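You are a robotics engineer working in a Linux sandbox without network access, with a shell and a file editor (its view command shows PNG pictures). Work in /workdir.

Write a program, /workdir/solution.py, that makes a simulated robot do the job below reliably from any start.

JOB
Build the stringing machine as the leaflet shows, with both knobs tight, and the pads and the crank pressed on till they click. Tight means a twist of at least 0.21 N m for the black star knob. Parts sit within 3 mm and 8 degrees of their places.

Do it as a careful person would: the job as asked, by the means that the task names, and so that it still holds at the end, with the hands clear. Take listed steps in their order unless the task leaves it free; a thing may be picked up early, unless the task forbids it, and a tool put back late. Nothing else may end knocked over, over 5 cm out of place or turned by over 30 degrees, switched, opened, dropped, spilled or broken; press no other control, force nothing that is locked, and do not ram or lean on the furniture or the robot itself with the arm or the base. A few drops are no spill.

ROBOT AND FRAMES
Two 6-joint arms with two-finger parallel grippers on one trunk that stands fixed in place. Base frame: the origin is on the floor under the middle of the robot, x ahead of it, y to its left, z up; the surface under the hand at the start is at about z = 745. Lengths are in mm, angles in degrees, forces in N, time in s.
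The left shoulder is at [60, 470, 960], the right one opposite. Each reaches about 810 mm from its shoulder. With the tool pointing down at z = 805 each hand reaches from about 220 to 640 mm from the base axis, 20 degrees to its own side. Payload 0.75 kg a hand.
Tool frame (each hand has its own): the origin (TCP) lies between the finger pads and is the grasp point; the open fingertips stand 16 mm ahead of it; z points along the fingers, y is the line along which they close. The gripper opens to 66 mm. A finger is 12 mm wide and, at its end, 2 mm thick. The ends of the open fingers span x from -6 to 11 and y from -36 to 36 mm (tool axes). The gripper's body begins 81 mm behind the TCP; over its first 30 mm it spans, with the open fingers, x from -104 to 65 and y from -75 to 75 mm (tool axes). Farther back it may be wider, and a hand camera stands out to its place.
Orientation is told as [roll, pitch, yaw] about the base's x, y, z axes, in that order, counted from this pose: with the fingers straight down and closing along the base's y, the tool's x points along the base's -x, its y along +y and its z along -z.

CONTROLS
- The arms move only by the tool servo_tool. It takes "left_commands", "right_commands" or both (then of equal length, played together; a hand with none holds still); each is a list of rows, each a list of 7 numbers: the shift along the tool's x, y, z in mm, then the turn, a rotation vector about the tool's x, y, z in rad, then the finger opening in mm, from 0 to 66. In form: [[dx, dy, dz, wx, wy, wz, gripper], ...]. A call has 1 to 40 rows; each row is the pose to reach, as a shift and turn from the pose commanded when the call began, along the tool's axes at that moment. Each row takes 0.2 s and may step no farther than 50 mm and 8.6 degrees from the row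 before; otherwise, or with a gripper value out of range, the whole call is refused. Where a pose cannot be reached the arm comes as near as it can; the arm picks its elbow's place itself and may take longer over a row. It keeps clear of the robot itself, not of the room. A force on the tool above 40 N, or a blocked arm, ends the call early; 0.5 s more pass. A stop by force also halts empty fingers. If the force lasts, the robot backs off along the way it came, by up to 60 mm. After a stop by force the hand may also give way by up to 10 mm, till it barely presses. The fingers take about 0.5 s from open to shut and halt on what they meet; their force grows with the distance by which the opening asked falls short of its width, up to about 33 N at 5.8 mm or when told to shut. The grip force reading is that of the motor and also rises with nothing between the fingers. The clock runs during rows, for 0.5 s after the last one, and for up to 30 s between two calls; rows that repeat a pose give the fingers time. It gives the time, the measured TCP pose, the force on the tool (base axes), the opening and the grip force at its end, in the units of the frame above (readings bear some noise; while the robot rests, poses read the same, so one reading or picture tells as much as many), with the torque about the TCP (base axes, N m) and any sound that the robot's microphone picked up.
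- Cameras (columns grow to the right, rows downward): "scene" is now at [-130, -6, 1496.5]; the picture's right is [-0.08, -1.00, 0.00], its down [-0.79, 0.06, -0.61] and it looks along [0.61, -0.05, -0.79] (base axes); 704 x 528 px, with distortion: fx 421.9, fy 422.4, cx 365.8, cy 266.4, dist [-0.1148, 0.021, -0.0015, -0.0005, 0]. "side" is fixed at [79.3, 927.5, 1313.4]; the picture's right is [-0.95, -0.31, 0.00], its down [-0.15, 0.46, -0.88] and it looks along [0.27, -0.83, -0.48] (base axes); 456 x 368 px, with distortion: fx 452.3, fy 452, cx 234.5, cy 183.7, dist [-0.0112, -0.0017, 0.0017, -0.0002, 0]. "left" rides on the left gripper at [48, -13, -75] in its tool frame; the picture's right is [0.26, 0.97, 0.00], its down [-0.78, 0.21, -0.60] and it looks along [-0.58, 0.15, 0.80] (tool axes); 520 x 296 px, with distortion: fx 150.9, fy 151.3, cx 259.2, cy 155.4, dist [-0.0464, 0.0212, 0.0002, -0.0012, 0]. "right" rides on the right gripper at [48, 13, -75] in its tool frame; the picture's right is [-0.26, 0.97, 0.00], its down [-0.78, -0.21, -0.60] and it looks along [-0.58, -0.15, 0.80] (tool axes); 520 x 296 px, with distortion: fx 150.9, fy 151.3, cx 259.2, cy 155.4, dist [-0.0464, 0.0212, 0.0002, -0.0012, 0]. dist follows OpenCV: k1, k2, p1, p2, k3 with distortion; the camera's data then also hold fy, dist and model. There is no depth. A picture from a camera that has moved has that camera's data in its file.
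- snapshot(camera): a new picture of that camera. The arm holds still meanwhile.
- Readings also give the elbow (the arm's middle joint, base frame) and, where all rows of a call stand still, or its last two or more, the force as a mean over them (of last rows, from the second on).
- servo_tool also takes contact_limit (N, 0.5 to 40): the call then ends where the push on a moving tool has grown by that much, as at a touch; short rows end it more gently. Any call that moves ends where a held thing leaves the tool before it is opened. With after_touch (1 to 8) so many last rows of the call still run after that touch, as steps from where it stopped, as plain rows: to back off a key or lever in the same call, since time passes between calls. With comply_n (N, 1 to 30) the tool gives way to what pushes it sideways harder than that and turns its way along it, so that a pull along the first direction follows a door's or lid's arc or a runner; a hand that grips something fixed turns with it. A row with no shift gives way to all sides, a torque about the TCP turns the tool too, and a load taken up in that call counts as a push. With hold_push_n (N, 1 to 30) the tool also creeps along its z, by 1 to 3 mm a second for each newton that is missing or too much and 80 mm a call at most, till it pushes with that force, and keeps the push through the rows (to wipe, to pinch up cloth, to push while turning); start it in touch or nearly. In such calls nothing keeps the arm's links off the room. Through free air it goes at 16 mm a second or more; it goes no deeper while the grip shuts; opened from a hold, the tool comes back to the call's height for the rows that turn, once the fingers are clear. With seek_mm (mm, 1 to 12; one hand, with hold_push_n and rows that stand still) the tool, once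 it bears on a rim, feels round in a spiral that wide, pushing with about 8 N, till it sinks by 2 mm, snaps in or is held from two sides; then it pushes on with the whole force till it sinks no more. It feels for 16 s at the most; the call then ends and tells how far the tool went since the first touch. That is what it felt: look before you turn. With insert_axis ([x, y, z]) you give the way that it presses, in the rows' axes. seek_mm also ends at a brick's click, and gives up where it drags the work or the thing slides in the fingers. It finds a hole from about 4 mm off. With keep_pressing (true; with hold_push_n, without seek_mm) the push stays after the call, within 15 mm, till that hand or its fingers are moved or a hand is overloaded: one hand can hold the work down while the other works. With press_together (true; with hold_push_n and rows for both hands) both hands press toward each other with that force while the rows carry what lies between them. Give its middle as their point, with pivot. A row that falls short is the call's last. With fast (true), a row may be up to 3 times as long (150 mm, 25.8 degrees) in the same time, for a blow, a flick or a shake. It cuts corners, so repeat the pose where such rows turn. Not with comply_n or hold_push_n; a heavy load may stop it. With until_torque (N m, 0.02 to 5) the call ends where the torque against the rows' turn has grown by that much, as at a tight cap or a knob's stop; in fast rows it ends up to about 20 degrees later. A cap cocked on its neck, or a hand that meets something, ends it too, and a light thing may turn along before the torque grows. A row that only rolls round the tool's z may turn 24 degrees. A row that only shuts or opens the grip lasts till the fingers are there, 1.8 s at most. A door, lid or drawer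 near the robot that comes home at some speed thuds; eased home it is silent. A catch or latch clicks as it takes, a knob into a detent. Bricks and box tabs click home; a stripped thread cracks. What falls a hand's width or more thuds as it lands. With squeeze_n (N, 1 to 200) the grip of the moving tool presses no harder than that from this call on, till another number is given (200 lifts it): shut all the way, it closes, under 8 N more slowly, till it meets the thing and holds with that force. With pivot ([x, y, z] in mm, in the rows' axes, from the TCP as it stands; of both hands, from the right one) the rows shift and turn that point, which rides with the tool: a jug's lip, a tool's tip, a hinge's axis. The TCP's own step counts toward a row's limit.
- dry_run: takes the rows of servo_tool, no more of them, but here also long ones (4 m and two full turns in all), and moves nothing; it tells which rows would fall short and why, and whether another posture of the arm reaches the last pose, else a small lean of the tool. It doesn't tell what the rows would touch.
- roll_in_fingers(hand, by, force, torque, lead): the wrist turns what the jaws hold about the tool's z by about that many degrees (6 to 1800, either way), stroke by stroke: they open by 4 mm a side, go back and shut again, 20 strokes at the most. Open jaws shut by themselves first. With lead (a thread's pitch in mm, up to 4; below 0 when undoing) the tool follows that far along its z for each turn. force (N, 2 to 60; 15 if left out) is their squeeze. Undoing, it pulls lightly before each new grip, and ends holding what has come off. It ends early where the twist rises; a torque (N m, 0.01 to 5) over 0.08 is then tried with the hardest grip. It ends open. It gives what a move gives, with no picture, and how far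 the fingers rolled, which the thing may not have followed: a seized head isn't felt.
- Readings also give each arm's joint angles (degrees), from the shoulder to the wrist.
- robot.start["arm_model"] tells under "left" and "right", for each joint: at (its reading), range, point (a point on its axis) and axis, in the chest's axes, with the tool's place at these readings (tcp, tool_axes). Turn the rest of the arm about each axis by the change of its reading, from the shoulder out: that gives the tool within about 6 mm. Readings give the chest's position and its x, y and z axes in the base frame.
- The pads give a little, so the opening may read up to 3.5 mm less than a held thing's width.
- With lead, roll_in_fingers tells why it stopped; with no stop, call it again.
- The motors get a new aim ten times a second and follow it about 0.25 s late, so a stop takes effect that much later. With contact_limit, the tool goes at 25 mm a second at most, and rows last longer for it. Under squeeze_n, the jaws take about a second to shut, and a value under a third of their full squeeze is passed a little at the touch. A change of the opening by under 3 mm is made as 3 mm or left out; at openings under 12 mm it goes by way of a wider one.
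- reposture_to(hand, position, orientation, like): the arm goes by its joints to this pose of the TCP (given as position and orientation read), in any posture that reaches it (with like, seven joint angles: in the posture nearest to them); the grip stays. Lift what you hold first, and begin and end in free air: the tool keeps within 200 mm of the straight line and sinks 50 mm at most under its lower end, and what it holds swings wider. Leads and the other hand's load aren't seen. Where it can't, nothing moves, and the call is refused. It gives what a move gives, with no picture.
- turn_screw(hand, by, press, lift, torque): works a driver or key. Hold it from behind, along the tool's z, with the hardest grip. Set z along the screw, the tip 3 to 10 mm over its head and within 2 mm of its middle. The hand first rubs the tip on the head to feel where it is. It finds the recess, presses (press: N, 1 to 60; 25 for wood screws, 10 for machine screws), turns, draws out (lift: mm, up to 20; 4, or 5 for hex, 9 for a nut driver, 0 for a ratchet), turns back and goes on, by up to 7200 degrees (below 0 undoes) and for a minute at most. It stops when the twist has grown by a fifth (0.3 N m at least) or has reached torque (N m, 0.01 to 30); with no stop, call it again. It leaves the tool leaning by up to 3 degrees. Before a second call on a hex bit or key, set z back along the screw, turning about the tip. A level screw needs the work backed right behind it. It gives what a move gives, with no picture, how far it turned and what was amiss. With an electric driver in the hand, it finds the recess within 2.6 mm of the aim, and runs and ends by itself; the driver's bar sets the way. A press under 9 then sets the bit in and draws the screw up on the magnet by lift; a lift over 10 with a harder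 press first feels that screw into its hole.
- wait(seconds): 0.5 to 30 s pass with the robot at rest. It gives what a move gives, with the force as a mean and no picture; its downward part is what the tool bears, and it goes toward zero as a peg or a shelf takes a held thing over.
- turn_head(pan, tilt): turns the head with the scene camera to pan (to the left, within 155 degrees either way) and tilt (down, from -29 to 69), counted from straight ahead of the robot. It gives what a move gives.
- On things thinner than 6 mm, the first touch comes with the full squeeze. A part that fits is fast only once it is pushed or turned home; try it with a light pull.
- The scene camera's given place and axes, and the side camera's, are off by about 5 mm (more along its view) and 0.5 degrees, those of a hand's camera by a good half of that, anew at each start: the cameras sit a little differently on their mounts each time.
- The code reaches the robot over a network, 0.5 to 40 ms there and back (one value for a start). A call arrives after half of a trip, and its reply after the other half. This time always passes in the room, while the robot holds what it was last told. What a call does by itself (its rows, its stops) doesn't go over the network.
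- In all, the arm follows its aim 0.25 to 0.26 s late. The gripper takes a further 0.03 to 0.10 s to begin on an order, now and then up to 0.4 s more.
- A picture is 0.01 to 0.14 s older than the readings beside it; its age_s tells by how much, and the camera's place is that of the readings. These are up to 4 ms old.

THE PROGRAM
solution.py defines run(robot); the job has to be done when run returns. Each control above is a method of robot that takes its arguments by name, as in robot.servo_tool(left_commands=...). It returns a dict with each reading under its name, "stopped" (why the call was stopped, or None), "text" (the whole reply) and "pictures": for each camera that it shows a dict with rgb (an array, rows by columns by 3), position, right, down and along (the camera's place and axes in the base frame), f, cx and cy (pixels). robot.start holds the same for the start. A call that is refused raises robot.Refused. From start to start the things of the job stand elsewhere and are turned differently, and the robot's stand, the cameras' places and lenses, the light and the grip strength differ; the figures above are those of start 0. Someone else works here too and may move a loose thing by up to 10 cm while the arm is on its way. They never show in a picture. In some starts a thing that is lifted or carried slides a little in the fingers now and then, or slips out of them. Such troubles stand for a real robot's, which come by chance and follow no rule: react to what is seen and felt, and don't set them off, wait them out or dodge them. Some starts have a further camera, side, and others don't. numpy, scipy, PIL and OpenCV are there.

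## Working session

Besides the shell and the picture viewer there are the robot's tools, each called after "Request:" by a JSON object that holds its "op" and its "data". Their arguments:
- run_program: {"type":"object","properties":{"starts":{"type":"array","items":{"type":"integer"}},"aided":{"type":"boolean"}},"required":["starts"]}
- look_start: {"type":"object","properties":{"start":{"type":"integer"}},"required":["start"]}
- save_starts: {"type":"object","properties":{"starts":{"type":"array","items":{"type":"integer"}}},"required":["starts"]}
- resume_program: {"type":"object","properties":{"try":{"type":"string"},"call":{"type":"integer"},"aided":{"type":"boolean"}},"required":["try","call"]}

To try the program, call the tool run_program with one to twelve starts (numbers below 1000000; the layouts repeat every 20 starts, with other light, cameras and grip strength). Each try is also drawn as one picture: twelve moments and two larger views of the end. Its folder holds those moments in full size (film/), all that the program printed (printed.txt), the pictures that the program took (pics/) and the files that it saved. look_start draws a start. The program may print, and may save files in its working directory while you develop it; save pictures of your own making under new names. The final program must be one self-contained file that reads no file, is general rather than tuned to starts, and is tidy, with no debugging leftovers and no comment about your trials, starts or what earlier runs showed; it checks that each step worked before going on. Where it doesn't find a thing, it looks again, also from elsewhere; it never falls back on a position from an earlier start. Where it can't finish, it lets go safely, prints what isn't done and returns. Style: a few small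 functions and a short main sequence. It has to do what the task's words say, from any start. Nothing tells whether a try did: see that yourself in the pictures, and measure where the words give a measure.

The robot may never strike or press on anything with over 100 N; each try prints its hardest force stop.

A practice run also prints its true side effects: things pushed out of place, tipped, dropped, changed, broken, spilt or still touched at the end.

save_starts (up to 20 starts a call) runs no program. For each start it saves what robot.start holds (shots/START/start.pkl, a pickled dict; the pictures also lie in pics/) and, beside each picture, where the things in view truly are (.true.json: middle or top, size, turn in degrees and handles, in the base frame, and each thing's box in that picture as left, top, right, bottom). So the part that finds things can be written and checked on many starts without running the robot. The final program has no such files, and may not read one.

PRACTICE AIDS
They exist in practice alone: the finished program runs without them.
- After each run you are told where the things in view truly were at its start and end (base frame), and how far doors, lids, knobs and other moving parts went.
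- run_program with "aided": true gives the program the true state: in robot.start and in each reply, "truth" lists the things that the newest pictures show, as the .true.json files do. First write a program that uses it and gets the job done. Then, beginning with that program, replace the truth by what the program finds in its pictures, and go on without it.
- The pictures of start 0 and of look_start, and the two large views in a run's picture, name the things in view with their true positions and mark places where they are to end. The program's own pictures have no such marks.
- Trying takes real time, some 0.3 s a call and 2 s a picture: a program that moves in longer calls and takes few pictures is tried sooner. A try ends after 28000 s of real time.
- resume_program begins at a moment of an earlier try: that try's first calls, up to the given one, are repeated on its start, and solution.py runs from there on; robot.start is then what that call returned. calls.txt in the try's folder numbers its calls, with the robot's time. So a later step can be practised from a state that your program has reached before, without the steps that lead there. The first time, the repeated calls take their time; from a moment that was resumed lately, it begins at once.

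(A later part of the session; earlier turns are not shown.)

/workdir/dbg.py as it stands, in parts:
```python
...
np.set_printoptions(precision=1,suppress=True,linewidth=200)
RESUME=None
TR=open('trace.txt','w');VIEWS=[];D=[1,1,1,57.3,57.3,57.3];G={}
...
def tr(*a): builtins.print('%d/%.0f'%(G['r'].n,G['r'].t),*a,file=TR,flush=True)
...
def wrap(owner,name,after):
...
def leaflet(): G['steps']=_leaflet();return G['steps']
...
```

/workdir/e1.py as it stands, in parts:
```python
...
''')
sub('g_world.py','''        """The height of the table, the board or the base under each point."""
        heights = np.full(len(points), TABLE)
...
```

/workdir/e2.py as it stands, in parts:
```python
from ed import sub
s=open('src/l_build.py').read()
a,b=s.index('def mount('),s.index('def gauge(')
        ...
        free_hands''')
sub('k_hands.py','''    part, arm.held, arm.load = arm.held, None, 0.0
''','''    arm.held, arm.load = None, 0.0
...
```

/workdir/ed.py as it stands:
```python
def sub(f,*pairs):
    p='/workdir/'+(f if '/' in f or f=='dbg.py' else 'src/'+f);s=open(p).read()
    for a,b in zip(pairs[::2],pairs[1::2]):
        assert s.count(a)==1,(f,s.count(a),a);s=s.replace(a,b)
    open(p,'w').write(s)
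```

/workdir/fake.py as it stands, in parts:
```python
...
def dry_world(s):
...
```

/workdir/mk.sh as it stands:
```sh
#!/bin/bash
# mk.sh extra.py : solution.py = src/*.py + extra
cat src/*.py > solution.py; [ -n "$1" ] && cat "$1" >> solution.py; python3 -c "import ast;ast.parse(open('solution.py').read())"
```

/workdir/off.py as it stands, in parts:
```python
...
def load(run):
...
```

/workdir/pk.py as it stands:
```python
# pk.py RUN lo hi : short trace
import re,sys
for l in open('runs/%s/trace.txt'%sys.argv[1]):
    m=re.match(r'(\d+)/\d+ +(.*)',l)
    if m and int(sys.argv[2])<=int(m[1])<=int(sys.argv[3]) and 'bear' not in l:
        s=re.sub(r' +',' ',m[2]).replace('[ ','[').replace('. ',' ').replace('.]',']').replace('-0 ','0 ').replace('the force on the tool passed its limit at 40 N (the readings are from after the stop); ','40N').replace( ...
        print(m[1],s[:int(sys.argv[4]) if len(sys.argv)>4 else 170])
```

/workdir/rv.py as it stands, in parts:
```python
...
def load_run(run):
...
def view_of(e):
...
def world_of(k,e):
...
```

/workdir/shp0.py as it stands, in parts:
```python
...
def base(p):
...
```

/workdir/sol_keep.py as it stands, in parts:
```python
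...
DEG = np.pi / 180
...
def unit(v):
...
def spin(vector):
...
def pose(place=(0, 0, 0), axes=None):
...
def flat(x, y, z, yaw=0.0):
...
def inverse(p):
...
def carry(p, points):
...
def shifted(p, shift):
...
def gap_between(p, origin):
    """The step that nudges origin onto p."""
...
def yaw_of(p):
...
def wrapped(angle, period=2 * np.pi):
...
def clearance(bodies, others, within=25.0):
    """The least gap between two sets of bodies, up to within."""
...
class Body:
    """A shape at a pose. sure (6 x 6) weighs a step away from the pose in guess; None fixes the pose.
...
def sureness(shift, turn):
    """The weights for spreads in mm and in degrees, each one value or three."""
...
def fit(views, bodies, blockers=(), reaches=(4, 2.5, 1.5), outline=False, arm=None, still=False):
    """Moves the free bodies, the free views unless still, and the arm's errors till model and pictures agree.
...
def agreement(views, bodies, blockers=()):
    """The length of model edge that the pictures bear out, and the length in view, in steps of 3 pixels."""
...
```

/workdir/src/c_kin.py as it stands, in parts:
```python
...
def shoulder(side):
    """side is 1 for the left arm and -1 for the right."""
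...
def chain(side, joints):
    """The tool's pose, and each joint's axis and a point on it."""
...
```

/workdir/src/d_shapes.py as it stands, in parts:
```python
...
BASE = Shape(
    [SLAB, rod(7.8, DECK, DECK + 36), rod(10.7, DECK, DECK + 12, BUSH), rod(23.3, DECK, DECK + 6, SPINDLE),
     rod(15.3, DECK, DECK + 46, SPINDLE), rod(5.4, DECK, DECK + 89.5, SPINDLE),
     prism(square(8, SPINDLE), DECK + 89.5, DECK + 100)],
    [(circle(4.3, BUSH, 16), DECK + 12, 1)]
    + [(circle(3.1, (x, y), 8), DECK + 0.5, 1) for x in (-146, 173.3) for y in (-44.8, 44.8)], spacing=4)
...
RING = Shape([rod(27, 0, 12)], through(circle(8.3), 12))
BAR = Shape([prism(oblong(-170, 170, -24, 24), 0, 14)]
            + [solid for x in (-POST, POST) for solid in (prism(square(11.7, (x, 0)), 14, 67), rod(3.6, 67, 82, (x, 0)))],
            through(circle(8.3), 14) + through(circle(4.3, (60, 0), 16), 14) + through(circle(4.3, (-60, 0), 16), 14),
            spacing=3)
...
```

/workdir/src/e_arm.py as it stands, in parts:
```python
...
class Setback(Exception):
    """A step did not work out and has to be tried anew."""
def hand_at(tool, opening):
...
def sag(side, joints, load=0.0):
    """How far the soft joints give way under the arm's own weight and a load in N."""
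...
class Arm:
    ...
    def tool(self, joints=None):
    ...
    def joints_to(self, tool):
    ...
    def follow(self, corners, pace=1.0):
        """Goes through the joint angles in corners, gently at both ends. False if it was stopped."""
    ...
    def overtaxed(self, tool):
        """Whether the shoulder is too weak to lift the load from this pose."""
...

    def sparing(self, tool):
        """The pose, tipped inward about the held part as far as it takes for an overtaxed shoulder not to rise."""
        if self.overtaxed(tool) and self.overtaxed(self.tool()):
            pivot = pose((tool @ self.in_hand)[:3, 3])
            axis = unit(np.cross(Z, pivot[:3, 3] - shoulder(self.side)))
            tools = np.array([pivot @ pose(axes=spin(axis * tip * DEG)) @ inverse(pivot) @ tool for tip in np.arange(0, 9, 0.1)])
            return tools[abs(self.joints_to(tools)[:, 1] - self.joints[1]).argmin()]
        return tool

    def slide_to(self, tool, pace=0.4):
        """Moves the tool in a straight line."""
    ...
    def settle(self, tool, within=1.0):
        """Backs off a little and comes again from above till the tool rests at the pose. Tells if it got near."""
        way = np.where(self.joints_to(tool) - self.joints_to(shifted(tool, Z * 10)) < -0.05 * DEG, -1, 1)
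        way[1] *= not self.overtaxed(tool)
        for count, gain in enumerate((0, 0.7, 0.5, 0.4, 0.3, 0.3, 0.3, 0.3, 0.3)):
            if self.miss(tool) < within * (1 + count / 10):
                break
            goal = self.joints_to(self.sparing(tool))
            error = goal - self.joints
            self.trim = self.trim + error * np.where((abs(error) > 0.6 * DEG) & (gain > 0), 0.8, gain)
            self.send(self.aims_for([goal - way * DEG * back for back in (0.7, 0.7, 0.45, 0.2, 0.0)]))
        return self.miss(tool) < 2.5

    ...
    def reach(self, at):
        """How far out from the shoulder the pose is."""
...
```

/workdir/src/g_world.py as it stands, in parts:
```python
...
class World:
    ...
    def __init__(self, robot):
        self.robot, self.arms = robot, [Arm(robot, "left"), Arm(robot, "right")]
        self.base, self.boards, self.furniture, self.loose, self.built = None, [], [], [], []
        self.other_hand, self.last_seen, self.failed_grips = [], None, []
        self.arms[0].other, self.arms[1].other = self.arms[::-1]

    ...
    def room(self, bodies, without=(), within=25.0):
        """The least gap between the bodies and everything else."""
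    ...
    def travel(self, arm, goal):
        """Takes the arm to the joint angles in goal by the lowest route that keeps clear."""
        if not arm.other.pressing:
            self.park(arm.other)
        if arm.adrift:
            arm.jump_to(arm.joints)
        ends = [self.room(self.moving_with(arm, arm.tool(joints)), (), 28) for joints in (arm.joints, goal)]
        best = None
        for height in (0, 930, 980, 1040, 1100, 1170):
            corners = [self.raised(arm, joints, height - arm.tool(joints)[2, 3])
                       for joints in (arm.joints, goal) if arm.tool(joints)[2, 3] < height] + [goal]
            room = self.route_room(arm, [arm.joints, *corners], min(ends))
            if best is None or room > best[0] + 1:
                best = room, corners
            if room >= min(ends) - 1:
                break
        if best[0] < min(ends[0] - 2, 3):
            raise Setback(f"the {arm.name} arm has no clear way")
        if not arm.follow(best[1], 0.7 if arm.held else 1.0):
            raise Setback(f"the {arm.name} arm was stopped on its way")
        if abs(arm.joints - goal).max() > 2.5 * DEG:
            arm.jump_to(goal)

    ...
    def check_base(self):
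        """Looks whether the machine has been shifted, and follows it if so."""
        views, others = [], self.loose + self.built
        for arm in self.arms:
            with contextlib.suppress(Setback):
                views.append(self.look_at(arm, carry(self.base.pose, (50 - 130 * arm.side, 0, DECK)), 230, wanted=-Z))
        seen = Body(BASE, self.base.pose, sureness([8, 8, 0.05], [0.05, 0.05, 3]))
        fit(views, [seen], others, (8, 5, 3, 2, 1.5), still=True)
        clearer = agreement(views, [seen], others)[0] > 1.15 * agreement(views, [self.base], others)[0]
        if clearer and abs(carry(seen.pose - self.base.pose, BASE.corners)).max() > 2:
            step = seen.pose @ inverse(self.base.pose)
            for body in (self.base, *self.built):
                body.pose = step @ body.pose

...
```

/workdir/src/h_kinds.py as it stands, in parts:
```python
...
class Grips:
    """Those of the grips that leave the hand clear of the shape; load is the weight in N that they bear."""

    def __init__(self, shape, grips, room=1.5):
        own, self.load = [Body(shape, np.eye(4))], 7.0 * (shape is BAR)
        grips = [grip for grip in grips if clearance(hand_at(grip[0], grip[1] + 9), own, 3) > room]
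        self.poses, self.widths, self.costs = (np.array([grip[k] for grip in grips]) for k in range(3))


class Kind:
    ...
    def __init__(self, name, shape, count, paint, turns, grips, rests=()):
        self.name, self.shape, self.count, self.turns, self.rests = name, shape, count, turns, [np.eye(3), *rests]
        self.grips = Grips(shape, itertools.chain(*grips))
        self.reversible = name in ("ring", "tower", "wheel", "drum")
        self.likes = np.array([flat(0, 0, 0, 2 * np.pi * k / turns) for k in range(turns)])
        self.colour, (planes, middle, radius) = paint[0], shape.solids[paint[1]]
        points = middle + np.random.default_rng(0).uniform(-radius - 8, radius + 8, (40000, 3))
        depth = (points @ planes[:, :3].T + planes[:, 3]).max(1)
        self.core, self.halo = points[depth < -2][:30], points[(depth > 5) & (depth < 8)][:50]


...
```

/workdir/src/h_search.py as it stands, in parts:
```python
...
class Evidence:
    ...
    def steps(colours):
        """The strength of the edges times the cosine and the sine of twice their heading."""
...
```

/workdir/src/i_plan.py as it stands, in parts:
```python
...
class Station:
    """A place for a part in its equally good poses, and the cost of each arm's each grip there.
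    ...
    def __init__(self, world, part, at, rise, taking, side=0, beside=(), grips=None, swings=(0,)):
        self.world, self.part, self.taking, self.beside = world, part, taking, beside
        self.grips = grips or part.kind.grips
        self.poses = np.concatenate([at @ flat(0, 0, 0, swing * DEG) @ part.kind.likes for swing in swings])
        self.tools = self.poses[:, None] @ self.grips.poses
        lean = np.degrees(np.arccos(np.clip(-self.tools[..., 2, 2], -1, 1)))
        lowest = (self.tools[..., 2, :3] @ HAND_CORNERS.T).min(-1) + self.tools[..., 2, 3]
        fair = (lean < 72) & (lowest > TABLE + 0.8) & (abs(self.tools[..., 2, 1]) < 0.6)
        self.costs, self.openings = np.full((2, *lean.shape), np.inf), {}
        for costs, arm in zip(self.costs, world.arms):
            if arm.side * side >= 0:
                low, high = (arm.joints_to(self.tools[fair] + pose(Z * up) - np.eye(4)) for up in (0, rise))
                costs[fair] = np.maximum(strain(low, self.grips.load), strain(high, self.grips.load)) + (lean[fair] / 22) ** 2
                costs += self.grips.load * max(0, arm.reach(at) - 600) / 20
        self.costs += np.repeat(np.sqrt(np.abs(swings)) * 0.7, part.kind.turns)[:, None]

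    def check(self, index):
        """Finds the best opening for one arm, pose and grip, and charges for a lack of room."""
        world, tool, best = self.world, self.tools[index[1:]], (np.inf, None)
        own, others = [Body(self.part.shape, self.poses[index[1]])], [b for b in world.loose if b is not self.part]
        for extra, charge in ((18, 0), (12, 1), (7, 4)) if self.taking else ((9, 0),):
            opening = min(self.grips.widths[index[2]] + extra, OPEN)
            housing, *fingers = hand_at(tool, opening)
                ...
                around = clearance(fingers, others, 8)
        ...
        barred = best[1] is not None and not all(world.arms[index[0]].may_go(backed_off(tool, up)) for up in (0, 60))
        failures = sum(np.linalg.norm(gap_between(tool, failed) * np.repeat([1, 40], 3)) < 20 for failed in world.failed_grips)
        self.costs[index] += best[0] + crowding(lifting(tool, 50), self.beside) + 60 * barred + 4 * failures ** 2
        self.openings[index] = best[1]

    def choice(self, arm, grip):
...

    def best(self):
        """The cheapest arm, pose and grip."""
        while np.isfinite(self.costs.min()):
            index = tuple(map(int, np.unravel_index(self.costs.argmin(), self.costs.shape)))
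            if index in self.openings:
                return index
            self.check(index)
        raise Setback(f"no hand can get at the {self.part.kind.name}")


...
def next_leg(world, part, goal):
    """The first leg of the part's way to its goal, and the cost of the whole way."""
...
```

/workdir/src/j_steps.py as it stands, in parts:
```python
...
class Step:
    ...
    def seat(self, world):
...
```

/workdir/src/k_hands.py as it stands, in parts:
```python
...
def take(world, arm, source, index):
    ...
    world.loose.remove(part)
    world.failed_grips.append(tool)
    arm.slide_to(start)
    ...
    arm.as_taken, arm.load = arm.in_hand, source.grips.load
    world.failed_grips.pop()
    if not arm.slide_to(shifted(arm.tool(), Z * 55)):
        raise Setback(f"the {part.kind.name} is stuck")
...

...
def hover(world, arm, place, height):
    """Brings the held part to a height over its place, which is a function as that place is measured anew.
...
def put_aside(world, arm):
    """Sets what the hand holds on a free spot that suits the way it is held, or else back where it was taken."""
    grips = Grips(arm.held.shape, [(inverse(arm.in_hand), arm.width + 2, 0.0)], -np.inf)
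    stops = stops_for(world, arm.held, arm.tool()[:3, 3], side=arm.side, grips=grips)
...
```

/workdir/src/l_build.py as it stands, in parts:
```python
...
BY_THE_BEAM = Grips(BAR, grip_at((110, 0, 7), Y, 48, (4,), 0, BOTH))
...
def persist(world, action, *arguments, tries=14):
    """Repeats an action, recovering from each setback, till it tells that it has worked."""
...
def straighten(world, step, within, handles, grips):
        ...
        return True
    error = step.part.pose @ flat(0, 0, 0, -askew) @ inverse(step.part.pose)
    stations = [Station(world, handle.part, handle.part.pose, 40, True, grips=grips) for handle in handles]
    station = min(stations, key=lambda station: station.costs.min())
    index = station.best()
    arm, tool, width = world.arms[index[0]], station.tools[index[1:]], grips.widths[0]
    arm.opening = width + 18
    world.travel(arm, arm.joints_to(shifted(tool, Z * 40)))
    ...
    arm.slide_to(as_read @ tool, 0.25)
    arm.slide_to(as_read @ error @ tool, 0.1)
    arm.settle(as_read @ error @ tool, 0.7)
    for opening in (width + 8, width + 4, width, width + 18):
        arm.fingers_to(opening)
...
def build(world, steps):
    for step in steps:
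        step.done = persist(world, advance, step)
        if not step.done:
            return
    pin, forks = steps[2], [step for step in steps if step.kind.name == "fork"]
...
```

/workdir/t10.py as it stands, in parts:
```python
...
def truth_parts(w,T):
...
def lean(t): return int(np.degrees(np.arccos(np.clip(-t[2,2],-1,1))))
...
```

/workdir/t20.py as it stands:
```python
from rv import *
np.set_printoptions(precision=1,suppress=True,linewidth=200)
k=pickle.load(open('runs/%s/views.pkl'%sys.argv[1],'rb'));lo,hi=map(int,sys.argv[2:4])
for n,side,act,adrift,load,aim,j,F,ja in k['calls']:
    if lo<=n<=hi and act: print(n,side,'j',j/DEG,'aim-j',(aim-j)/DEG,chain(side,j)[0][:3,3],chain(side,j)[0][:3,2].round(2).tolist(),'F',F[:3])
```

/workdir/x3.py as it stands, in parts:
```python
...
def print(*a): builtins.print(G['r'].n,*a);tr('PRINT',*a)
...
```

View /workdir/v/rv.png

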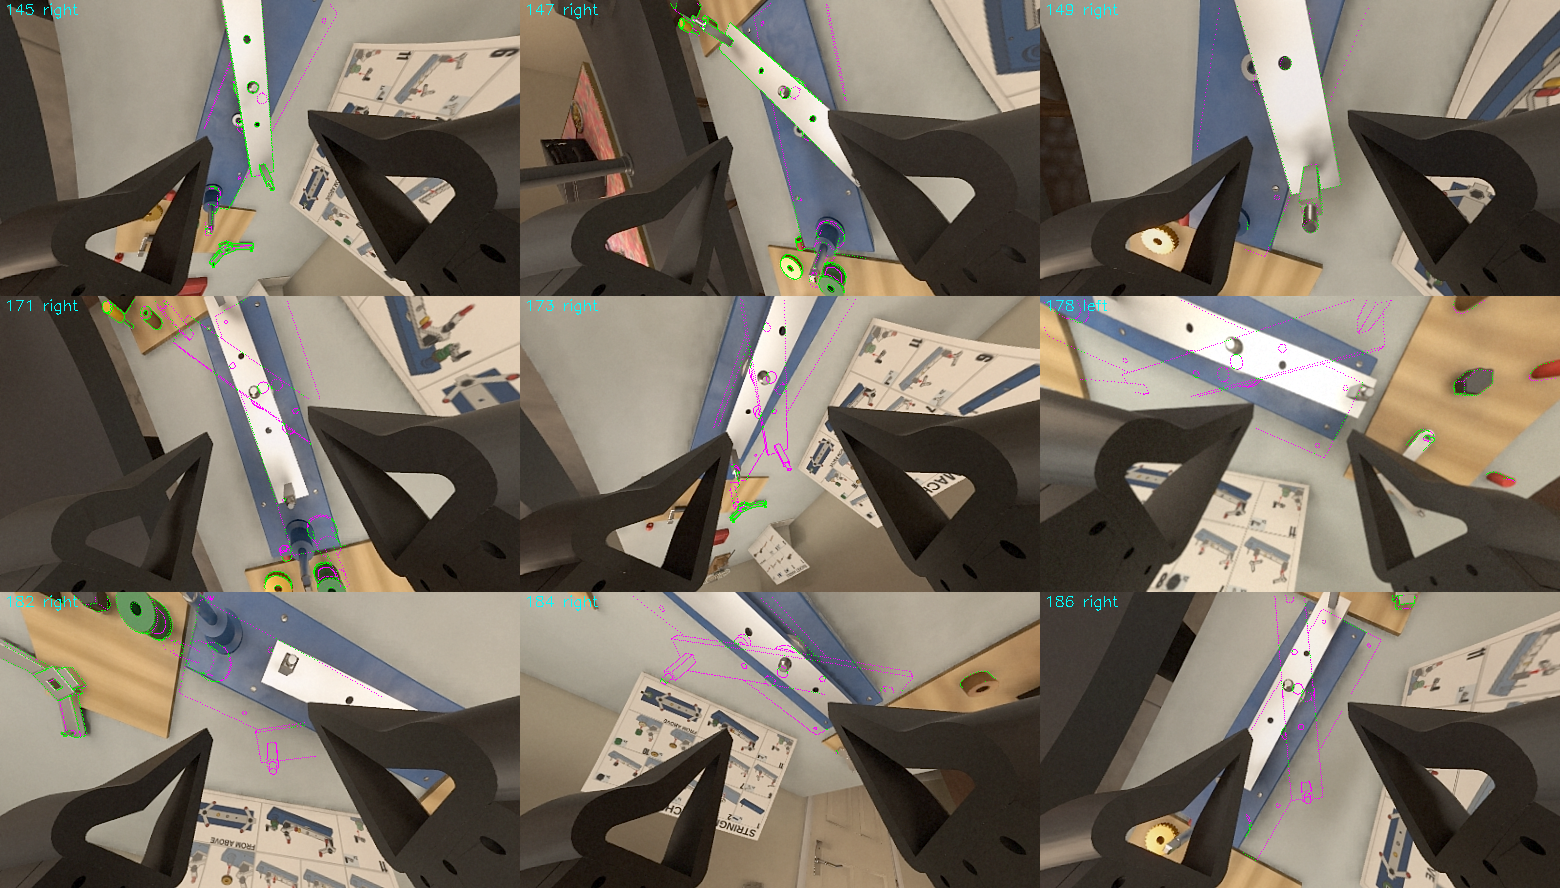

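```bash
cd /workdir && cat > t28.py <<'E'
from rv import *
k=load_run('049_start76');st=pickle.load(open('runs/049_start76/state_143.pkl','rb'))
E={e['n']:e for e in k['views']};w=world_of(k,E[149]);print('final',k['base'][:2,3],yaw_of(k['base'])/DEG,'first',st['base'][:2,3],yaw_of(st['base'])/DEG);w.base.pose=st['base']
for c in k['calls']:
    if 150<=c[0]<=155 and c[2]:
        t=w.arms[1].tool(c[6]);print(c[0],[round(clearance([b],[w.base],30),1) for b in hand_at(t,66)])
views=[view_of(E[n]) for n in sorted(E) if 174<=n<=182];others=w.loose+w.built
print(len(views),agreement(views,[w.base],others))
import time;t0=time.time()
for dx,dy,a in itertools.product((-15,0,15),(-15,0,15),(-3,0,3)):
    seen=Body(BASE,w.base.pose@flat(dx,dy,0,a*DEG),sureness([8,8,.05],[.05,.05,3]));fit(views,[seen],w.loose,(8,5,3,2,1.5),still=True)
    print(dx,dy,a,(seen.pose-w.base.pose)[:2,3].round(1),round(yaw_of(seen.pose)/DEG,1),np.round(agreement(views,[seen],w.loose)))
print(time.time()-t0)
T=np.array([c[5]-c[6]+sag(c[1],c[6],c[4]) for r in ('049_start74','049_start78') for c in pickle.load(open('runs/%s/views.pkl'%r,'rb'))['calls'] if c[2]])/DEG
print(np.percentile(abs(T),[50,90,97],axis=0).round(2))
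E
python t28.py
```

```text
final [455.66 -47.46] -95.25210117393055 first [437.79 -38.35] -90.52916691210652
150 [30, np.float64(19.4), np.float64(15.8)]
151 [30, np.float64(15.4), np.float64(16.2)]
152 [30, np.float64(14.4), np.float64(16.9)]
153 [np.float64(-0.1), np.float64(14.6), np.float64(16.5)]
154 [np.float64(-6.9), np.float64(23.7), np.float64(22.8)]
155 [np.float64(-5.2), np.float64(23.1), np.float64(23.5)]
2 (np.float64(55.71917693702575), np.float64(469.01269042507914))
-15 -15 -3 [-14.4  10.6] -96.1 [250. 516.]
-15 -15 0 [-12.9  12.7] -91.7 [ 50. 544.]
-15 -15 3 [-12.8  18.4] -87.4 [ 52. 555.]
-15 0 -3 [-6. 12.] -92.2 [ 51. 551.]
-15 0 0 [-0.5 12.4] -89.8 [ 51. 556.]
-15 0 3 [ 1.5 14.7] -87.9 [ 45. 562.]
-15 15 -3 [14.5 15.8] -93.5 [141. 549.]
-15 15 0 [16.6 14.7] -91.8 [ 51. 553.]
-15 15 3 [16.6 14.8] -87.2 [ 40. 560.]
0 -15 -3 [-15.9  -3.9] -96.1 [352. 518.]
0 -15 0 [-15.5  -0.6] -91.2 [ 67. 562.]
0 -15 3 [-15.9  -0.8] -87.1 [ 66. 583.]
0 0 -3 [-1.  -3.1] -92.7 [ 40. 564.]
0 0 0 [-0.8 -1. ] -90.2 [ 70. 571.]
0 0 3 [ 0.9 -2.2] -87.6 [ 48. 584.]
0 15 -3 [13.4 -1.9] -93.5 [149. 567.]
0 15 0 [14.9 -4.6] -91.1 [ 52. 569.]
0 15 3 [12.2 -2.5] -86.1 [ 53. 585.]
15 -15 -3 [-17.2 -16.8] -96.1 [251. 506.]
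15 -15 0 [-15.5 -18.2] -91.0 [ 70. 558.]
15 -15 3 [-14.9 -16.7] -87.8 [ 72. 585.]
15 0 -3 [ -4.9 -15.3] -91.3 [ 67. 562.]
15 0 0 [ -1.8 -14.2] -90.1 [ 62. 564.]
15 0 3 [ -0.7 -17.7] -88.0 [ 57. 579.]
15 15 -3 [ 12.7 -14.9] -93.4 [143. 564.]
15 15 0 [ 14.8 -15.7] -91.6 [ 66. 569.]
15 15 3 [ 12.4 -16.7] -86.5 [ 53. 585.]
1.1450285911560059
[[0.27 0.75 0.4  0.18 0.2  0.3 ]
 [0.44 1.28 0.91 0.44 0.56 0.62]
 [0.57 2.19 1.31 0.69 0.82 0.85]]
```

```bash
cd /workdir && cat > e3.py <<'E'
from ed import sub
sub('i_plan.py','''    def best(self):
        """The cheapest arm, pose and grip."""
        while np.isfinite(self.costs.min()):
            index = tuple(map(int, np.unravel_index(self.costs.argmin(), self.costs.shape)))
            if index in self.openings:
                return index
            self.check(index)
        raise Setback(f"no hand can get at the {self.part.kind.name}")
''','''    def best(self, *others):
        """The cheapest arm, pose and grip, counting their costs at the other stations too."""
        while True:
            costs = self.costs + sum(other.costs for other in others)
            index = tuple(map(int, np.unravel_index(costs.argmin(), costs.shape)))
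            if np.isinf(costs[index]):
                raise Setback(f"no hand can get at the {self.part.kind.name}")
            unchecked = [station for station in (self, *others) if index not in station.openings]
            if not unchecked:
                return index
            unchecked[0].check(index)
''','''                costs += self.grips.load * max(0, arm.reach(at) - 600) / 20
''','''                costs += self.grips.load * max(0, (arm.reach(at) - 560) / 4 if taking else (arm.reach(at) - 600) / 20)
''','''        failures = sum(np.linalg.norm(gap_between(tool, failed) * np.repeat([1, 40], 3)) < 20 for failed in world.failed_grips)
''','''        repeats = sum(np.linalg.norm(gap_between(tool, tried) * np.repeat([1, 40], 3)) < 20 for tried in world.tried_grips)
''','4 * failures ** 2','3 * repeats ** 2')
sub('k_hands.py','world.failed_grips.append','world.tried_grips.append','''    world.failed_grips.pop()
''','')
sub('g_world.py','self.failed_grips','self.tried_grips','''        seen = Body(BASE, self.base.pose, sureness([8, 8, 0.05], [0.05, 0.05, 3]))
        fit(views, [seen], others, (8, 5, 3, 2, 1.5), still=True)
        clearer = agreement(views, [seen], others)[0] > 1.15 * agreement(views, [self.base], others)[0]
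        if clearer and abs(carry(seen.pose - self.base.pose, BASE.corners)).max() > 2:
            step = seen.pose @ inverse(self.base.pose)
''','''        tries = [(max(0.4, 1.15 * np.divide(*agreement(views, [self.base], others))), self.base.pose)]
        for x, y, turn in itertools.product((-15, 0, 15), range(-24, 25, 12), range(-6, 7, 3)):
            trial = Body(BASE, self.base.pose @ flat(x, y, 0, turn * DEG), sureness([8, 8, 0.05], [0.05, 0.05, 3]))
            fit(views, [trial], others, (8, 5, 3, 2, 1.5), still=True)
            tries.append((np.divide(*agreement(views, [trial], others)), trial.pose))
        seen = max(tries, key=lambda t: t[0])[1]
        if abs(carry(seen - self.base.pose, BASE.corners)).max() > 2.5:
            step = seen @ inverse(self.base.pose)
''','''        ends = [self.room(''','''        if arm.overtaxed(arm.tool()) and not arm.overtaxed(arm.tool(goal)):
            arm.draw_in()
        ends = [self.room(''')
sub('e_arm.py','''    def sparing(self, tool):
        """The pose, tipped inward about the held part as far as it takes for an overtaxed shoulder not to rise."""
        if self.overtaxed(tool) and self.overtaxed(self.tool()):
            pivot = pose((tool @ self.in_hand)[:3, 3])
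            axis = unit(np.cross(Z, pivot[:3, 3] - shoulder(self.side)))
            tools = np.array([pivot @ pose(axes=spin(axis * tip * DEG)) @ inverse(pivot) @ tool for tip in np.arange(0, 9, 0.1)])
            return tools[abs(self.joints_to(tools)[:, 1] - self.joints[1]).argmin()]
        return tool
''','''    def tipped(self, tool, most):
        """The pose, tipped inward about the held part by as many degrees as it takes for the shoulder not to rise."""
        pivot = pose((tool @ self.in_hand)[:3, 3])
        axis = unit(np.cross(Z, pivot[:3, 3] - shoulder(self.side)))
        tools = np.array([pivot @ pose(axes=spin(axis * tip * DEG)) @ inverse(pivot) @ tool for tip in np.arange(0, most, 0.1)])
        return tools[abs(self.joints_to(tools)[:, 1] - self.joints[1]).argmin()]

    def sparing(self, tool):
        return self.tipped(tool, 9) if self.overtaxed(tool) and self.overtaxed(self.tool()) else tool

    def draw_in(self):
        """Brings the load up and nearer by the elbow and the wrist alone."""
        here = self.tool()
        inward = (self.reach(here) - 560) * unit((shoulder(self.side) - here[:3, 3]) * (1 - Z))
        self.follow([self.joints_to(self.tipped(shifted(here, step), 45)) for step in (Z * 55, Z * 75 + inward)], 0.5)
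''','''            self.trim = self.trim + error * np.where((abs(error) > 0.6 * DEG) & (gain > 0), 0.8, gain)
''','''            trim = self.trim + error * np.where((abs(error) > 0.6 * DEG) & (gain > 0), 0.8, gain)
            self.trim = np.clip(trim, -1.5 * DEG, 1.5 * DEG)
''')
sub('l_build.py','''    error = step.part.pose @ flat(0, 0, 0, -askew) @ inverse(step.part.pose)
    stations = [Station(world, handle.part, handle.part.pose, 40, True, grips=grips) for handle in handles]
    station = min(stations, key=lambda station: station.costs.min())
    index = station.best()
    arm, tool, width = world.arms[index[0]], station.tools[index[1:]], grips.widths[0]
''','''    turns = [step.part.pose @ flat(0, 0, 0, -askew * share) @ inverse(step.part.pose) for share in (0, 0.5, 1)]
    ways = [[Station(world, handle.part, turn @ handle.part.pose, 40, True, grips=grips) for turn in turns] for handle in handles]
    first, middle, last = min(ways, key=lambda stations: stations[0].costs.min())
    index, width = first.best(middle, last), grips.widths[0]
    arm, tool, straight = world.arms[index[0]], first.tools[index[1:]], last.tools[index[1:]]
''','''    arm.slide_to(as_read @ error @ tool, 0.1)
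    arm.settle(as_read @ error @ tool, 0.7)
''','''    arm.slide_to(as_read @ straight, 0.1)
    arm.settle(as_read @ straight, 0.7)
''','''    for step in steps:
        step.done = persist(world, advance, step)
''','''    for step in steps:
        world.tried_grips = []
        step.done = persist(world, advance, step)
''')
E
python e3.py && grep -n failed_grips *.py src/*.py | grep -v solution | head; cat t10.py | head -50; cat x2.py
```

```text
e3.py:23:''','''        failures = sum(np.linalg.norm(gap_between(tool, failed) * np.repeat([1, 40], 3)) < 20 for failed in world.failed_grips)
e3.py:26:sub('k_hands.py','world.failed_grips.append','world.tried_grips.append','''    world.failed_grips.pop()
e3.py:28:sub('g_world.py','self.failed_grips','self.tried_grips','''        seen = Body(BASE, self.base.pose, sureness([8, 8, 0.05], [0.05, 0.05, 3]))
fake.py:13:    w.furniture=[Body(PLATE,np.eye(4)),Body(LEAFLET,B)];w.loose=[];w.built=[];w.helper=None;w.other_hand=[];w.failed_grips=[];return w,T
from ds import *
import sys,os
def truth_parts(w,T):
    out=[]
    for t in T:
        if t['name'] not in NAMES: continue
        k=KINDS[NAMES[t['name']]];c=np.array(t['centre'],float)
        if any(p.kind is k and np.linalg.norm(p.middle()-c)<5 for p in out): continue
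        R=spin(Z*t['yaw']*DEG)
        if t['tilt']>45: R=R@(k.rests[1] if k.name=='crank' else spin(Z*np.pi/2)@k.rests[1])
        p=Part(k,laid(k.shape,R,0));p.pose=shifted(p.pose,c*[1,1,0]);L=leanings(w,k.shape,p.pose);p.pose=min(L[:3],key=lambda a:abs(carry(a,k.shape.middle)[2]-c[2]));out.append(p)
    return out+[Part(KINDS['holder'],w.boards[0].pose@flat(-105,-65,9))]
def lean(t): return int(np.degrees(np.arccos(np.clip(-t[2,2],-1,1))))
if __name__=='__main__':
 for s in map(int,sys.argv[1:]):
    w,T=dry_world(s);w.loose=truth_parts(w,T);w.base.pose=shifted(w.base.pose,np.array(eval(os.environ.get("SH","0,0,0"))));o='';t0=time.time()
    for st in leaflet():
        seat=st.seat(w);side=st.side(w);beside=[];h=''
        if side:
            hold=holding_pose(w,w.arms[int(side>0)],seat[:3,3])
            if hold is None: h='NOH'
            else:
                beside=hand_at(hold,0)
                if lean(hold)>35: h='h%d'%lean(hold)
        part=max((p for p in w.loose if p.kind is st.kind),key=lambda p:p.middle()[1]*side)
        goal=Station(w,part,seat,st.entries[0]+22,False,side,beside,swings=range(-30,31,10) if st.kind.name=='bar' else (0,));cost,legs=next_leg(w,part,goal)
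        o+=' %s%s'%(st.kind.name[:3],'%.0f'%cost)
        if st.kind.name=='bar': o+=str([(round(wrapped(yaw_of(inverse(seat)@t.poses[t.choice(a,g)[1]]),np.pi)/DEG),round(w.arms[a].joints_to(t.tools[t.choice(a,g)[1:]])[2]/DEG),round(w.arms[a].joints_to(f.tools[f.choice(a,g)[1:]])[2]/DEG),lean(t.tools[t.choice(a,g)[1:]]),float(part.kind.grips.costs[g])) for f,t,a,g in legs])
        if cost>18: o+='('+','.join('%s%d>%d'%('LR'[a],lean(f.tools[f.choice(a,g)[1:]]),lean(t.tools[t.choice(a,g)[1:]])) for f,t,a,g in legs)+')'
        w.loose.remove(part);o+=h
        part.pose=seat;st.part=part;w.built.append(part)
        if st.kind.name=='knob':
            try: k=plan_strokes(w,w.arms[int(side<0)],part,seat,beside);o+='[%d,%d]'%(k.span,lean(k.grip))
            except Setback: o+='[NOSTROKE]'
    print(s,'%.0fs'%(time.time()-t0),o,flush=True)
_peck2,PECKS=peck,[]
def peck(arm,tool,*a):
    PECKS.append(1)
    return _peck2(arm,shifted(tool,[(4,2,0),(-3,3,0),(0,0,0)][min(len(PECKS)-1,2)]),*a)
_adv=advance
def build(world,steps):
    persist(world,advance,steps[1])
```

```bash
cd /workdir && sed -i 's/failed_grips/tried_grips/' fake.py && ./mk.sh dbg.py && cat > t29.py <<'E'
from t10 import *
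for s in range(20):
    w,T=dry_world(s);w.loose=truth_parts(w,T);st=leaflet();seat=st[1].seat(w);part=[p for p in w.loose if p.shape is BAR][0]
    ring=[p for p in w.loose if p.shape is RING][0];w.loose.remove(ring);ring.pose=st[0].seat(w);w.built.append(ring)
    goal=Station(w,part,seat,46,False,0,(),swings=range(-30,31,10));cost,legs=next_leg(w,part,goal)
    o=[('LR'[a],int(w.arms[a].reach(f.tools[f.choice(a,g)[1:]])),int(w.arms[a].reach(t.tools[t.choice(a,g)[1:]])),round(wrapped(yaw_of(inverse(seat)@t.poses[t.choice(a,g)[1]]),np.pi)/DEG),lean(t.tools[t.choice(a,g)[1:]])) for f,t,a,g in legs]
    f,t,a,g=legs[-1];part.pose=t.poses[t.choice(a,g)[1]];w.loose.remove(part);w.built.append(part);ask=wrapped(yaw_of(inverse(seat)@part.pose),np.pi)
    S=[Station(w,part,part.pose@flat(0,0,0,-ask*k),40,True,grips=BY_THE_BEAM) for k in (0,.5,1)];i=S[0].best(*S[1:])
    print(s,'%.0f'%cost,o,'straighten','LR'[i[0]],[round(float(x.costs[i])) for x in S],lean(S[0].tools[i[1:]]))
E
python t29.py
```

```text
0 15 [('L', 544, 551, 0, 0)] straighten L [0, 0, 0] 0
1 18 [('L', 543, 611, 30, 19)] straighten L [96, 96, 96] 19
2 36 [('R', 461, 647, -30, 30)] straighten L [126, 107, 101] 19
3 5 [('L', 485, 548, 0, 20)] straighten L [0, 0, 0] 0
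4 42 [('R', 483, 652, -30, 29)] straighten R [172, 176, 184] 19
5 5 [('R', 380, 545, 0, 10)] straighten R [0, 0, 0] 0
6 21 [('L', 489, 616, 30, 19)] straighten L [104, 104, 105] 19
7 8 [('L', 546, 576, 0, 19)] straighten L [34, 34, 34] 9
8 6 [('L', 522, 549, 0, 10)] straighten L [0, 0, 0] 0
9 9 [('L', 540, 584, 0, 19)] straighten L [47, 47, 47] 9
10 20 [('R', 384, 579, 0, 0)] straighten R [38, 38, 38] 0
11 17 [('L', 512, 607, 30, 29)] straighten L [92, 92, 94] 19
12 18 [('R', 409, 608, -20, 29)] straighten R [94, 94, 95] 19
13 82 [('R', 472, 582, 0, 10)] straighten R [41, 41, 41] 0
14 9 [('R', 453, 579, 0, 20)] straighten R [39, 39, 39] 20
15 4 [('L', 513, 545, 0, 20)] straighten L [0, 0, 0] 0
16 24 [('R', 445, 586, 0, 0)] straighten R [50, 50, 50] 19
17 40 [('R', 467, 653, -30, 29)] straighten R [173, 174, 178] 19
18 17 [('L', 551, 608, 20, 29)] straighten L [95, 95, 95] 19
19 19 [('R', 387, 578, 0, 0)] straighten R [35, 35, 35] 0
```

```bash
cd /workdir && python - <<'E'
from ed import sub
sub('h_kinds.py','''    def __init__(self, shape, grips, room=1.5):
        own, self.load = [Body(shape, np.eye(4))], 7.0 * (shape is BAR)
''','''    def __init__(self, shape, grips, load=0.0, room=1.5):
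        own, self.load = [Body(shape, np.eye(4))], load
''','Grips(shape, itertools.chain(*grips))','Grips(shape, itertools.chain(*grips), 7.0 * (shape is BAR))')
sub('k_hands.py','0.0)], -np.inf)','0.0)], arm.load, -np.inf)')
E
cat > x4.py <<'E'
_St,N=Station,{'enter':0}
class Station(_St):
    def __init__(s,*a,**k):
        super().__init__(*a,**k)
        if N['enter']==0 and s.grips.load: s.costs[1]=np.inf;s.costs[0]=np.where(np.isfinite(s.costs[0]),np.minimum(s.costs[0],s.costs[0]-s.costs[0].min()+3),np.inf)
_enter=enter
def enter(world,arm,step,place):
    N['enter']+=1
    if N['enter']<=2:
        hover(world,arm,place,36);raise Setback('test')
    return _enter(world,arm,step,place)
wrap(Arm,'draw_in',lambda r,a:tr('drew in',a.name,a.joints/DEG,a.tool()[:3,3],a.reach(a.tool())))
def build(world,steps):
    for s in steps[1:3]: s.done=persist(world,advance,s)
E
sed "s/^RESUME=None/RESUME=('049_start77',91)/" dbg.py > dbg_r.py; cat dbg_r.py x4.py > dbg_x.py; ./mk.sh dbg_x.py
```

```text
(no output)
```

Request:
{"op": "resume_program", "data": {"try": "049_start77", "call": 91, "aided": true}}

```text
start 77: the program ran to its end; ended at 877 s after 215 calls; force stops 1, the hardest at 40 N; side effects: none; picture: runs/050_start77/film.png
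truly, at the start (base frame, mm): white bearing ring middle [474.0, 244.0, 760.0], turned 74.0 degrees; turntable bar middle [327.0, -81.0, 786.0], turned -83.0 degrees; yellow lock pin middle [403.0, 275.0, 775.0], turned 178.0 degrees; black tower middle [418.0, 447.0, 772.0], turned 73.0 degrees; support fork middle [646.0, 380.0, 761.0], turned -119.0 degrees; black tower middle [453.0, -487.0, 776.0], turned 87.0 degrees; support fork middle [611.0, -453.0, 765.0], turned 65.0 degrees; toothed wheel middle [341.0, -347.0, 759.0], turned 12.0 degrees; green string drum middle [445.0, -342.0, 771.0], turned 83.0 degrees; black star knob middle [299.0, 284.0, 765.0], turned -173.0 degrees; red side pad middle [324.0, 434.0, 755.0], turned 23.0 degrees; red side pad middle [272.0, 434.0, 754.0], turned -139.0 degrees; black star knob middle [470.0, -416.0, 765.0], turned 14.0 degrees; red side pad middle [353.0, -525.0, 754.0], turned -175.0 degrees; red side pad middle [261.0, -340.0, 754.0], turned 89.0 degrees; winding crank middle [371.0, -439.0, 774.0], turned -97.0 degrees
truly, at the end (base frame, mm): white bearing ring middle [486.0, 24.0, 785.0], turned 31.0 degrees; turntable bar middle [487.0, 26.0, 832.0], turned -91.0 degrees; yellow lock pin middle [486.0, -34.0, 804.0], turned -4.0 degrees; black tower middle [418.0, 447.0, 772.0], turned 73.0 degrees; support fork middle [646.0, 380.0, 761.0], turned -119.0 degrees; black tower middle [453.0, -487.0, 776.0], turned 87.0 degrees; support fork middle [611.0, -453.0, 765.0], turned 65.0 degrees; toothed wheel middle [341.0, -347.0, 759.0], turned 12.0 degrees; green string drum middle [445.0, -342.0, 771.0], turned 83.0 degrees; black star knob middle [299.0, 283.0, 765.0], turned -173.0 degrees;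 red side pad middle [324.0, 434.0, 755.0], turned 23.0 degrees; red side pad middle [272.0, 434.0, 754.0], turned -139.0 degrees; black star knob middle [470.0, -416.0, 765.0], turned 14.0 degrees; red side pad middle [353.0, -525.0, 754.0], turned -175.0 degrees; red side pad middle [261.0, -340.0, 754.0], turned 89.0 degrees; winding crank middle [371.0, -439.0, 774.0], turned -97.0 degrees
100 trying again: the left arm was stopped on its way
131 trying again: test
306 not done: tower, tower, fork, fork, knob, knob, pad, pad, pad, pad, wheel, drum, crank
calls 306 robot 877 s real 243 s MB 132
```

```bash
cd /workdir && python pk.py 050_start77 91 310 200 | grep -v "every row"; python t20.py 050_start77 97 104 | cut -c1-200
```

```text
91 ===== bar
99 take bar left True merit 0.60 lean 30 open 66 gap 47.8 [329.1 -83.1 786.1]
100 > stop 4 (left hand): 40N
100 PRINT trying again: the left arm was stopped on its way
108 put [0.3 -0.2 -0.8]/0 T[-6.5 -0.7 0 ] y-83 t5 bar 0.0 [329.2 -83.1 745.1] [0 0 1]
121 inspect bar 0.63 True [328.1 -85.4 786 ] [0 0 1] T[-7.7 0.7 0 ] y-83 t0
127 take bar right True merit 0.73 lean 30 open 66 gap 47.8 [327.4 -86.5 786 ]
131 PRINT trying again: test
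132 drew in right [46.4 50.2 38 6 92.7 -8.9] [434.7 -40.7 913.7] 569.8305221731492
140 put [-0.3 0.6 -0.4]/0 T[-7 0.7 -0.5] y-83 t0 bar 0.0 [327.4 -86.5 745 ] [0 0 1]
155 inspect bar 0.63 True [329.2 -84.5 786 ] [0 0 1] T[-7.8 0.8 0 ] y-84 t0
161 take bar right True merit 0.72 lean 30 open 66 gap 47.8 [328 -85.6 786 ]
168 peck [0 1 -0.3]/0 T[-6.2 -0.1 -0.4] y-120 t0 bar 0.0 lean 29 set [0.3 0.2] end [-0.2 0.4] lv 24 -7.3
169 lower True [-0.1 1.4 0.8 0 0.1 -0.1] F[-0.4 -0.4 -0.6]
177 gauge bar 1.6 [-0.3 0.2 0 0 0 -29.7] m 0.69 T[-7.3 0.3 0.3] y-120 t0
177 ===== pin
181 gauge bar 2.1 [-0.3 0.2 0 0 0 -29.7] m 0.74 T[-7.3 0.3 0.3] y-120 t0
197 straightened
204 gauge bar 2.2 [-0.8 0.4 0 0 0 -1 ] m 0.69 T[-7.5 0.8 0.3] y-91 t0
214 straightened
218 gauge bar 1.5 [-0.4 0.7 0 0 0 -0.2] m 0.69 T[-7.8 1.2 0.3] y-90 t0
226 take pin left True merit 0.61 lean 29 open 38 gap 18.2 [403.9 272.7 775 ]
235 peck [0.1 -0.2 0.3]/0 T[-5.7 -0.5 0.1] y-9 t1 bar -0.4 lean 30 set [0.2 0 ] end [1.9 -2.6] lv 22 -0.9
243 peck [0.1 -0.2 0.3]/0 T[-6.8 -0.4 -0.3] y-10 t1 bar 0.8 lean 30 set [0.1 -0.7] end [2.9 -3.8] lv 21 0.1
251 peck [0.1 -0.2 0.4]/0 T[-6.4 -1.5 -0.1] y-8 t1 bar 1.7 lean 30 set [-0.1 0 ] end [1.5 -2 ] lv 21 -0.1
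260 peck [0.1 -0.3 0.5]/0 T[-6.2 -1.1 0.1] y-7 t1 bar 2.1 lean 30 set [0 0.1] end [2 -2.1] lv 21 0.6
269 peck [0.1 -0.3 0.4]/0 T[-5.8 -1.2 -0.2] y-6 t1 bar 2.5 lean 30 set [0.5 0.1] end [2.1 0.2] lv 22 -1.2
277 peck [0.1 -0.3 0.3]/0 T[-5.6 -1.6 0.2] y-6 t0 bar 2.5 lean 30 set [-0.2 -0.1] end [2.6 -3.3] lv 22 -0.6
284 peck [0.1 -0.3 0.3]/0 T[-5.8 -0.7 -0.5] y-6 t0 bar 2.3 lean 30 set [-0.2 0.2] end [1.9 -1.9] lv 22 -0.6
290 peck [0.1 -0.3 0.4]/0 T[-6.1 -0.5 -0.6] y-6 t0 bar 2.8 lean 30 set [0 0.1] end [-0.2 -0.2] lv 23 -6.9
293 > the left : [-5.3, 0.7, -5.8] stop 3 (left hand): sank; 
293 lower True [-3 0 1.4 -0.4 -1.5 0.2] F[-4.7 5.1 1.2]
304 gauge pin 0.0 [-0.9 0.6 0 0 0 -0.1] m 0.63 T[-7.9 0.7 0.6] y-4 t0
306 PRINT not done: tower, tower, fork, fork, knob, knob, pad, pad, pad, pad, wheel, drum, crank
97 1 j [ 60.2  49.7  74.6  23.7  30.9 -42.3] aim-j [ 0.2 -0.5 -1.   0.4 -0.3 -0.6] [324.6 -74.5 765.1] [0.04, -0.49, -0.87] F [-6.1 11.   4.8]
98 1 j [ 60.2  49.8  74.5  23.6  30.9 -42.3] aim-j [ 0.2 -0.5 -0.9  0.5 -0.4 -0.6] [324.9 -74.8 765. ] [0.04, -0.49, -0.87] F [-6.5 10.7  5.8]
99 1 j [ 60.3  48.4  61.7  13.7  52.4 -30.6] aim-j [ 0.3 -3.3 -1.8  0.1 -0.2  0.5] [328.  -76.6 825.1] [-0.01, -0.36, -0.93] F [ -1.    1.3 -13.5]
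100 1 j [ 60.4  48.4  61.   13.   56.5 -30.3] aim-j [ 0.  -2.5 -1.2  0.3 -0.2  0. ] [321.8 -67.9 825.3] [-0.04, -0.31, -0.95] F [-1.8  4.9 -3.5]
102 1 j [ 60.2  48.4  68.   16.8  43.1 -34.4] aim-j [-0.3 -2.4 -0.4  0.3 -0.8 -0.1] [326.9 -75.1 799.7] [0.01, -0.41, -0.91] F [ 4.1 -9.7 -6.4]
104 1 j [ 60.2  48.3  70.5  18.8  39.  -36.2] aim-j [-0.3 -2.4 -0.2  0.4 -1.  -0.5] [326.2 -75.6 791.3] [0.02, -0.44, -0.9] F [ 3.2 -7.8 -6.2]
```

```bash
cd /workdir && python - <<'E'
from ed import sub
sub('g_world.py','''        if arm.overtaxed(arm.tool()) and not arm.overtaxed(arm.tool(goal)):
''','''        if arm.overtaxed(arm.tool()) and np.linalg.norm((arm.tool(goal) - arm.tool())[:2, 3]) > 30:
''')
E
python pk.py 049_start75 285 480 170 | grep -v "every row" | head -24; grep -h "40 N\|41 N" runs/049_start75/trace.txt; echo; python pk.py 049_start70 1085 1125 170 | grep -v "every row"; python pk.py 049_start66 1035 1080 170 | grep -v "every row"
```

```text
285 lower True [2.7 0.2 -1.8 1.1 -0.5 0.3] F[9.3 7.7 1.6]
296 gauge tower -0.8 [0 0.1 0 0 0 -0.4] m 0.69 T[4.2 2.8 -0.3] y-179 t0
296 ===== fork
302 take fork right True merit 0.70 lean 10 open 66 gap 55.2 [608.4 -251.9 765 ]
311 put [0 -0.4 0.4]/1 T[4.7 2.1 -0.4] y-179 t1 bar 1.3 [321.8 13.9 745 ] [0 0 1]
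320 inspect fork 0.57 True [311.2 14.8 756 ] [0 0 1] T[5.5 2.7 0 ] y-179 t0
326 take fork left True merit 0.70 lean 0 open 66 gap 55.2 [311.5 14.9 756 ]
340 peck [-0.4 0.2 -0.5]/0 T[3.2 2.5 -0.1] y-89 t0 bar 1.1 lean 0 set [0.3 0.3] end [-1.1 -0.1] lv 23 -8.1
341 lower True [-0.4 -0.1 1.3 0.4 0.1 0.1] F[1.6 0.6 3.6]
351 gauge fork 1.2 [-0.1 0 0 0 0 -0.7] m 0.57 T[3.6 2.7 0.2] y-89 t0
351 ===== fork
351 PRINT trying again: no fork could be taken
365 found 4 views [] missing ['fork']
387 found 10 views [('fork', 650, 406, 763, 0.48)] missing []
395 inspect fork 0.49 False [649.9 406.1 764.7] [0.1 0 1 ] T[3.7 3.4 -0.7] y91 t5
403 take fork left True merit 0.48 lean 4 open 66 gap 55.5 [649.7 406.4 764.2]
411 put [0.1 0.3 1 ]/1 T[4.9 1.7 -1.5] y180 t3 bar 0.3 [321.9 38.9 745 ] [0 0 1]
417 inspect fork 0.59 True [310.3 38.5 756 ] [0 0 1] T[5.3 2 0 ] y180 t0
429 take fork right True merit 0.73 lean 19 open 66 gap 55.2 [312 39.7 756 ]
439 peck [-0.8 0.3 -1.1]/2 T[6.5 3.3 0.5] y90 t1 bar 1.0 lean 20 set [0.7 -0.1] end [1 0.5] lv 22 -4.8
441 > the right : [-0.9, -1.0, -8.1] stop 3 (right hand): sank; 
442 lower True [0.8 -0.5 -0.7 0.5 -1.4 -0.1] F[2.2 3.8 1.3]
453 gauge fork 0.8 [-0.2 0.1 0 0 0 -1 ] m 0.63 T[5 3 0.3] y91 t0
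453 ===== knob
754/2110    > stop 1 (left hand): the force on the tool passed its limit at 40 N (the readings are from after the stop); 

1090 gauge drum -1.0 [0.5 -0.4 0 0 0 -0.1] m 0.66 T[0.7 4.7 -0.9] y105 t0
1090 ===== crank
1096 inspect crank 0.49 False [321.3 -481.1 771.1] [1 -0.1 0 ] T[4.1 0.9 -7.1] y84 t90
1103 PRINT trying again: the fingers closed to 0 mm on the crank
1039 gauge drum -0.9 [-0.3 -0.4 0 0 0 -0.1] m 0.60 T[-6.7 -5.6 -0.9] y99 t0
1039 ===== crank
1046 inspect crank 0.40 False [329.2 -492.2 766.2] [-1 0.1 -0.3] T[-10 -2.1 -5.2] y-100 t100
1055 PRINT trying again: the fingers closed to 0 mm on the crank
1077 found 6 views [('crank', 329, -490, 761, 0.62)] missing []
```

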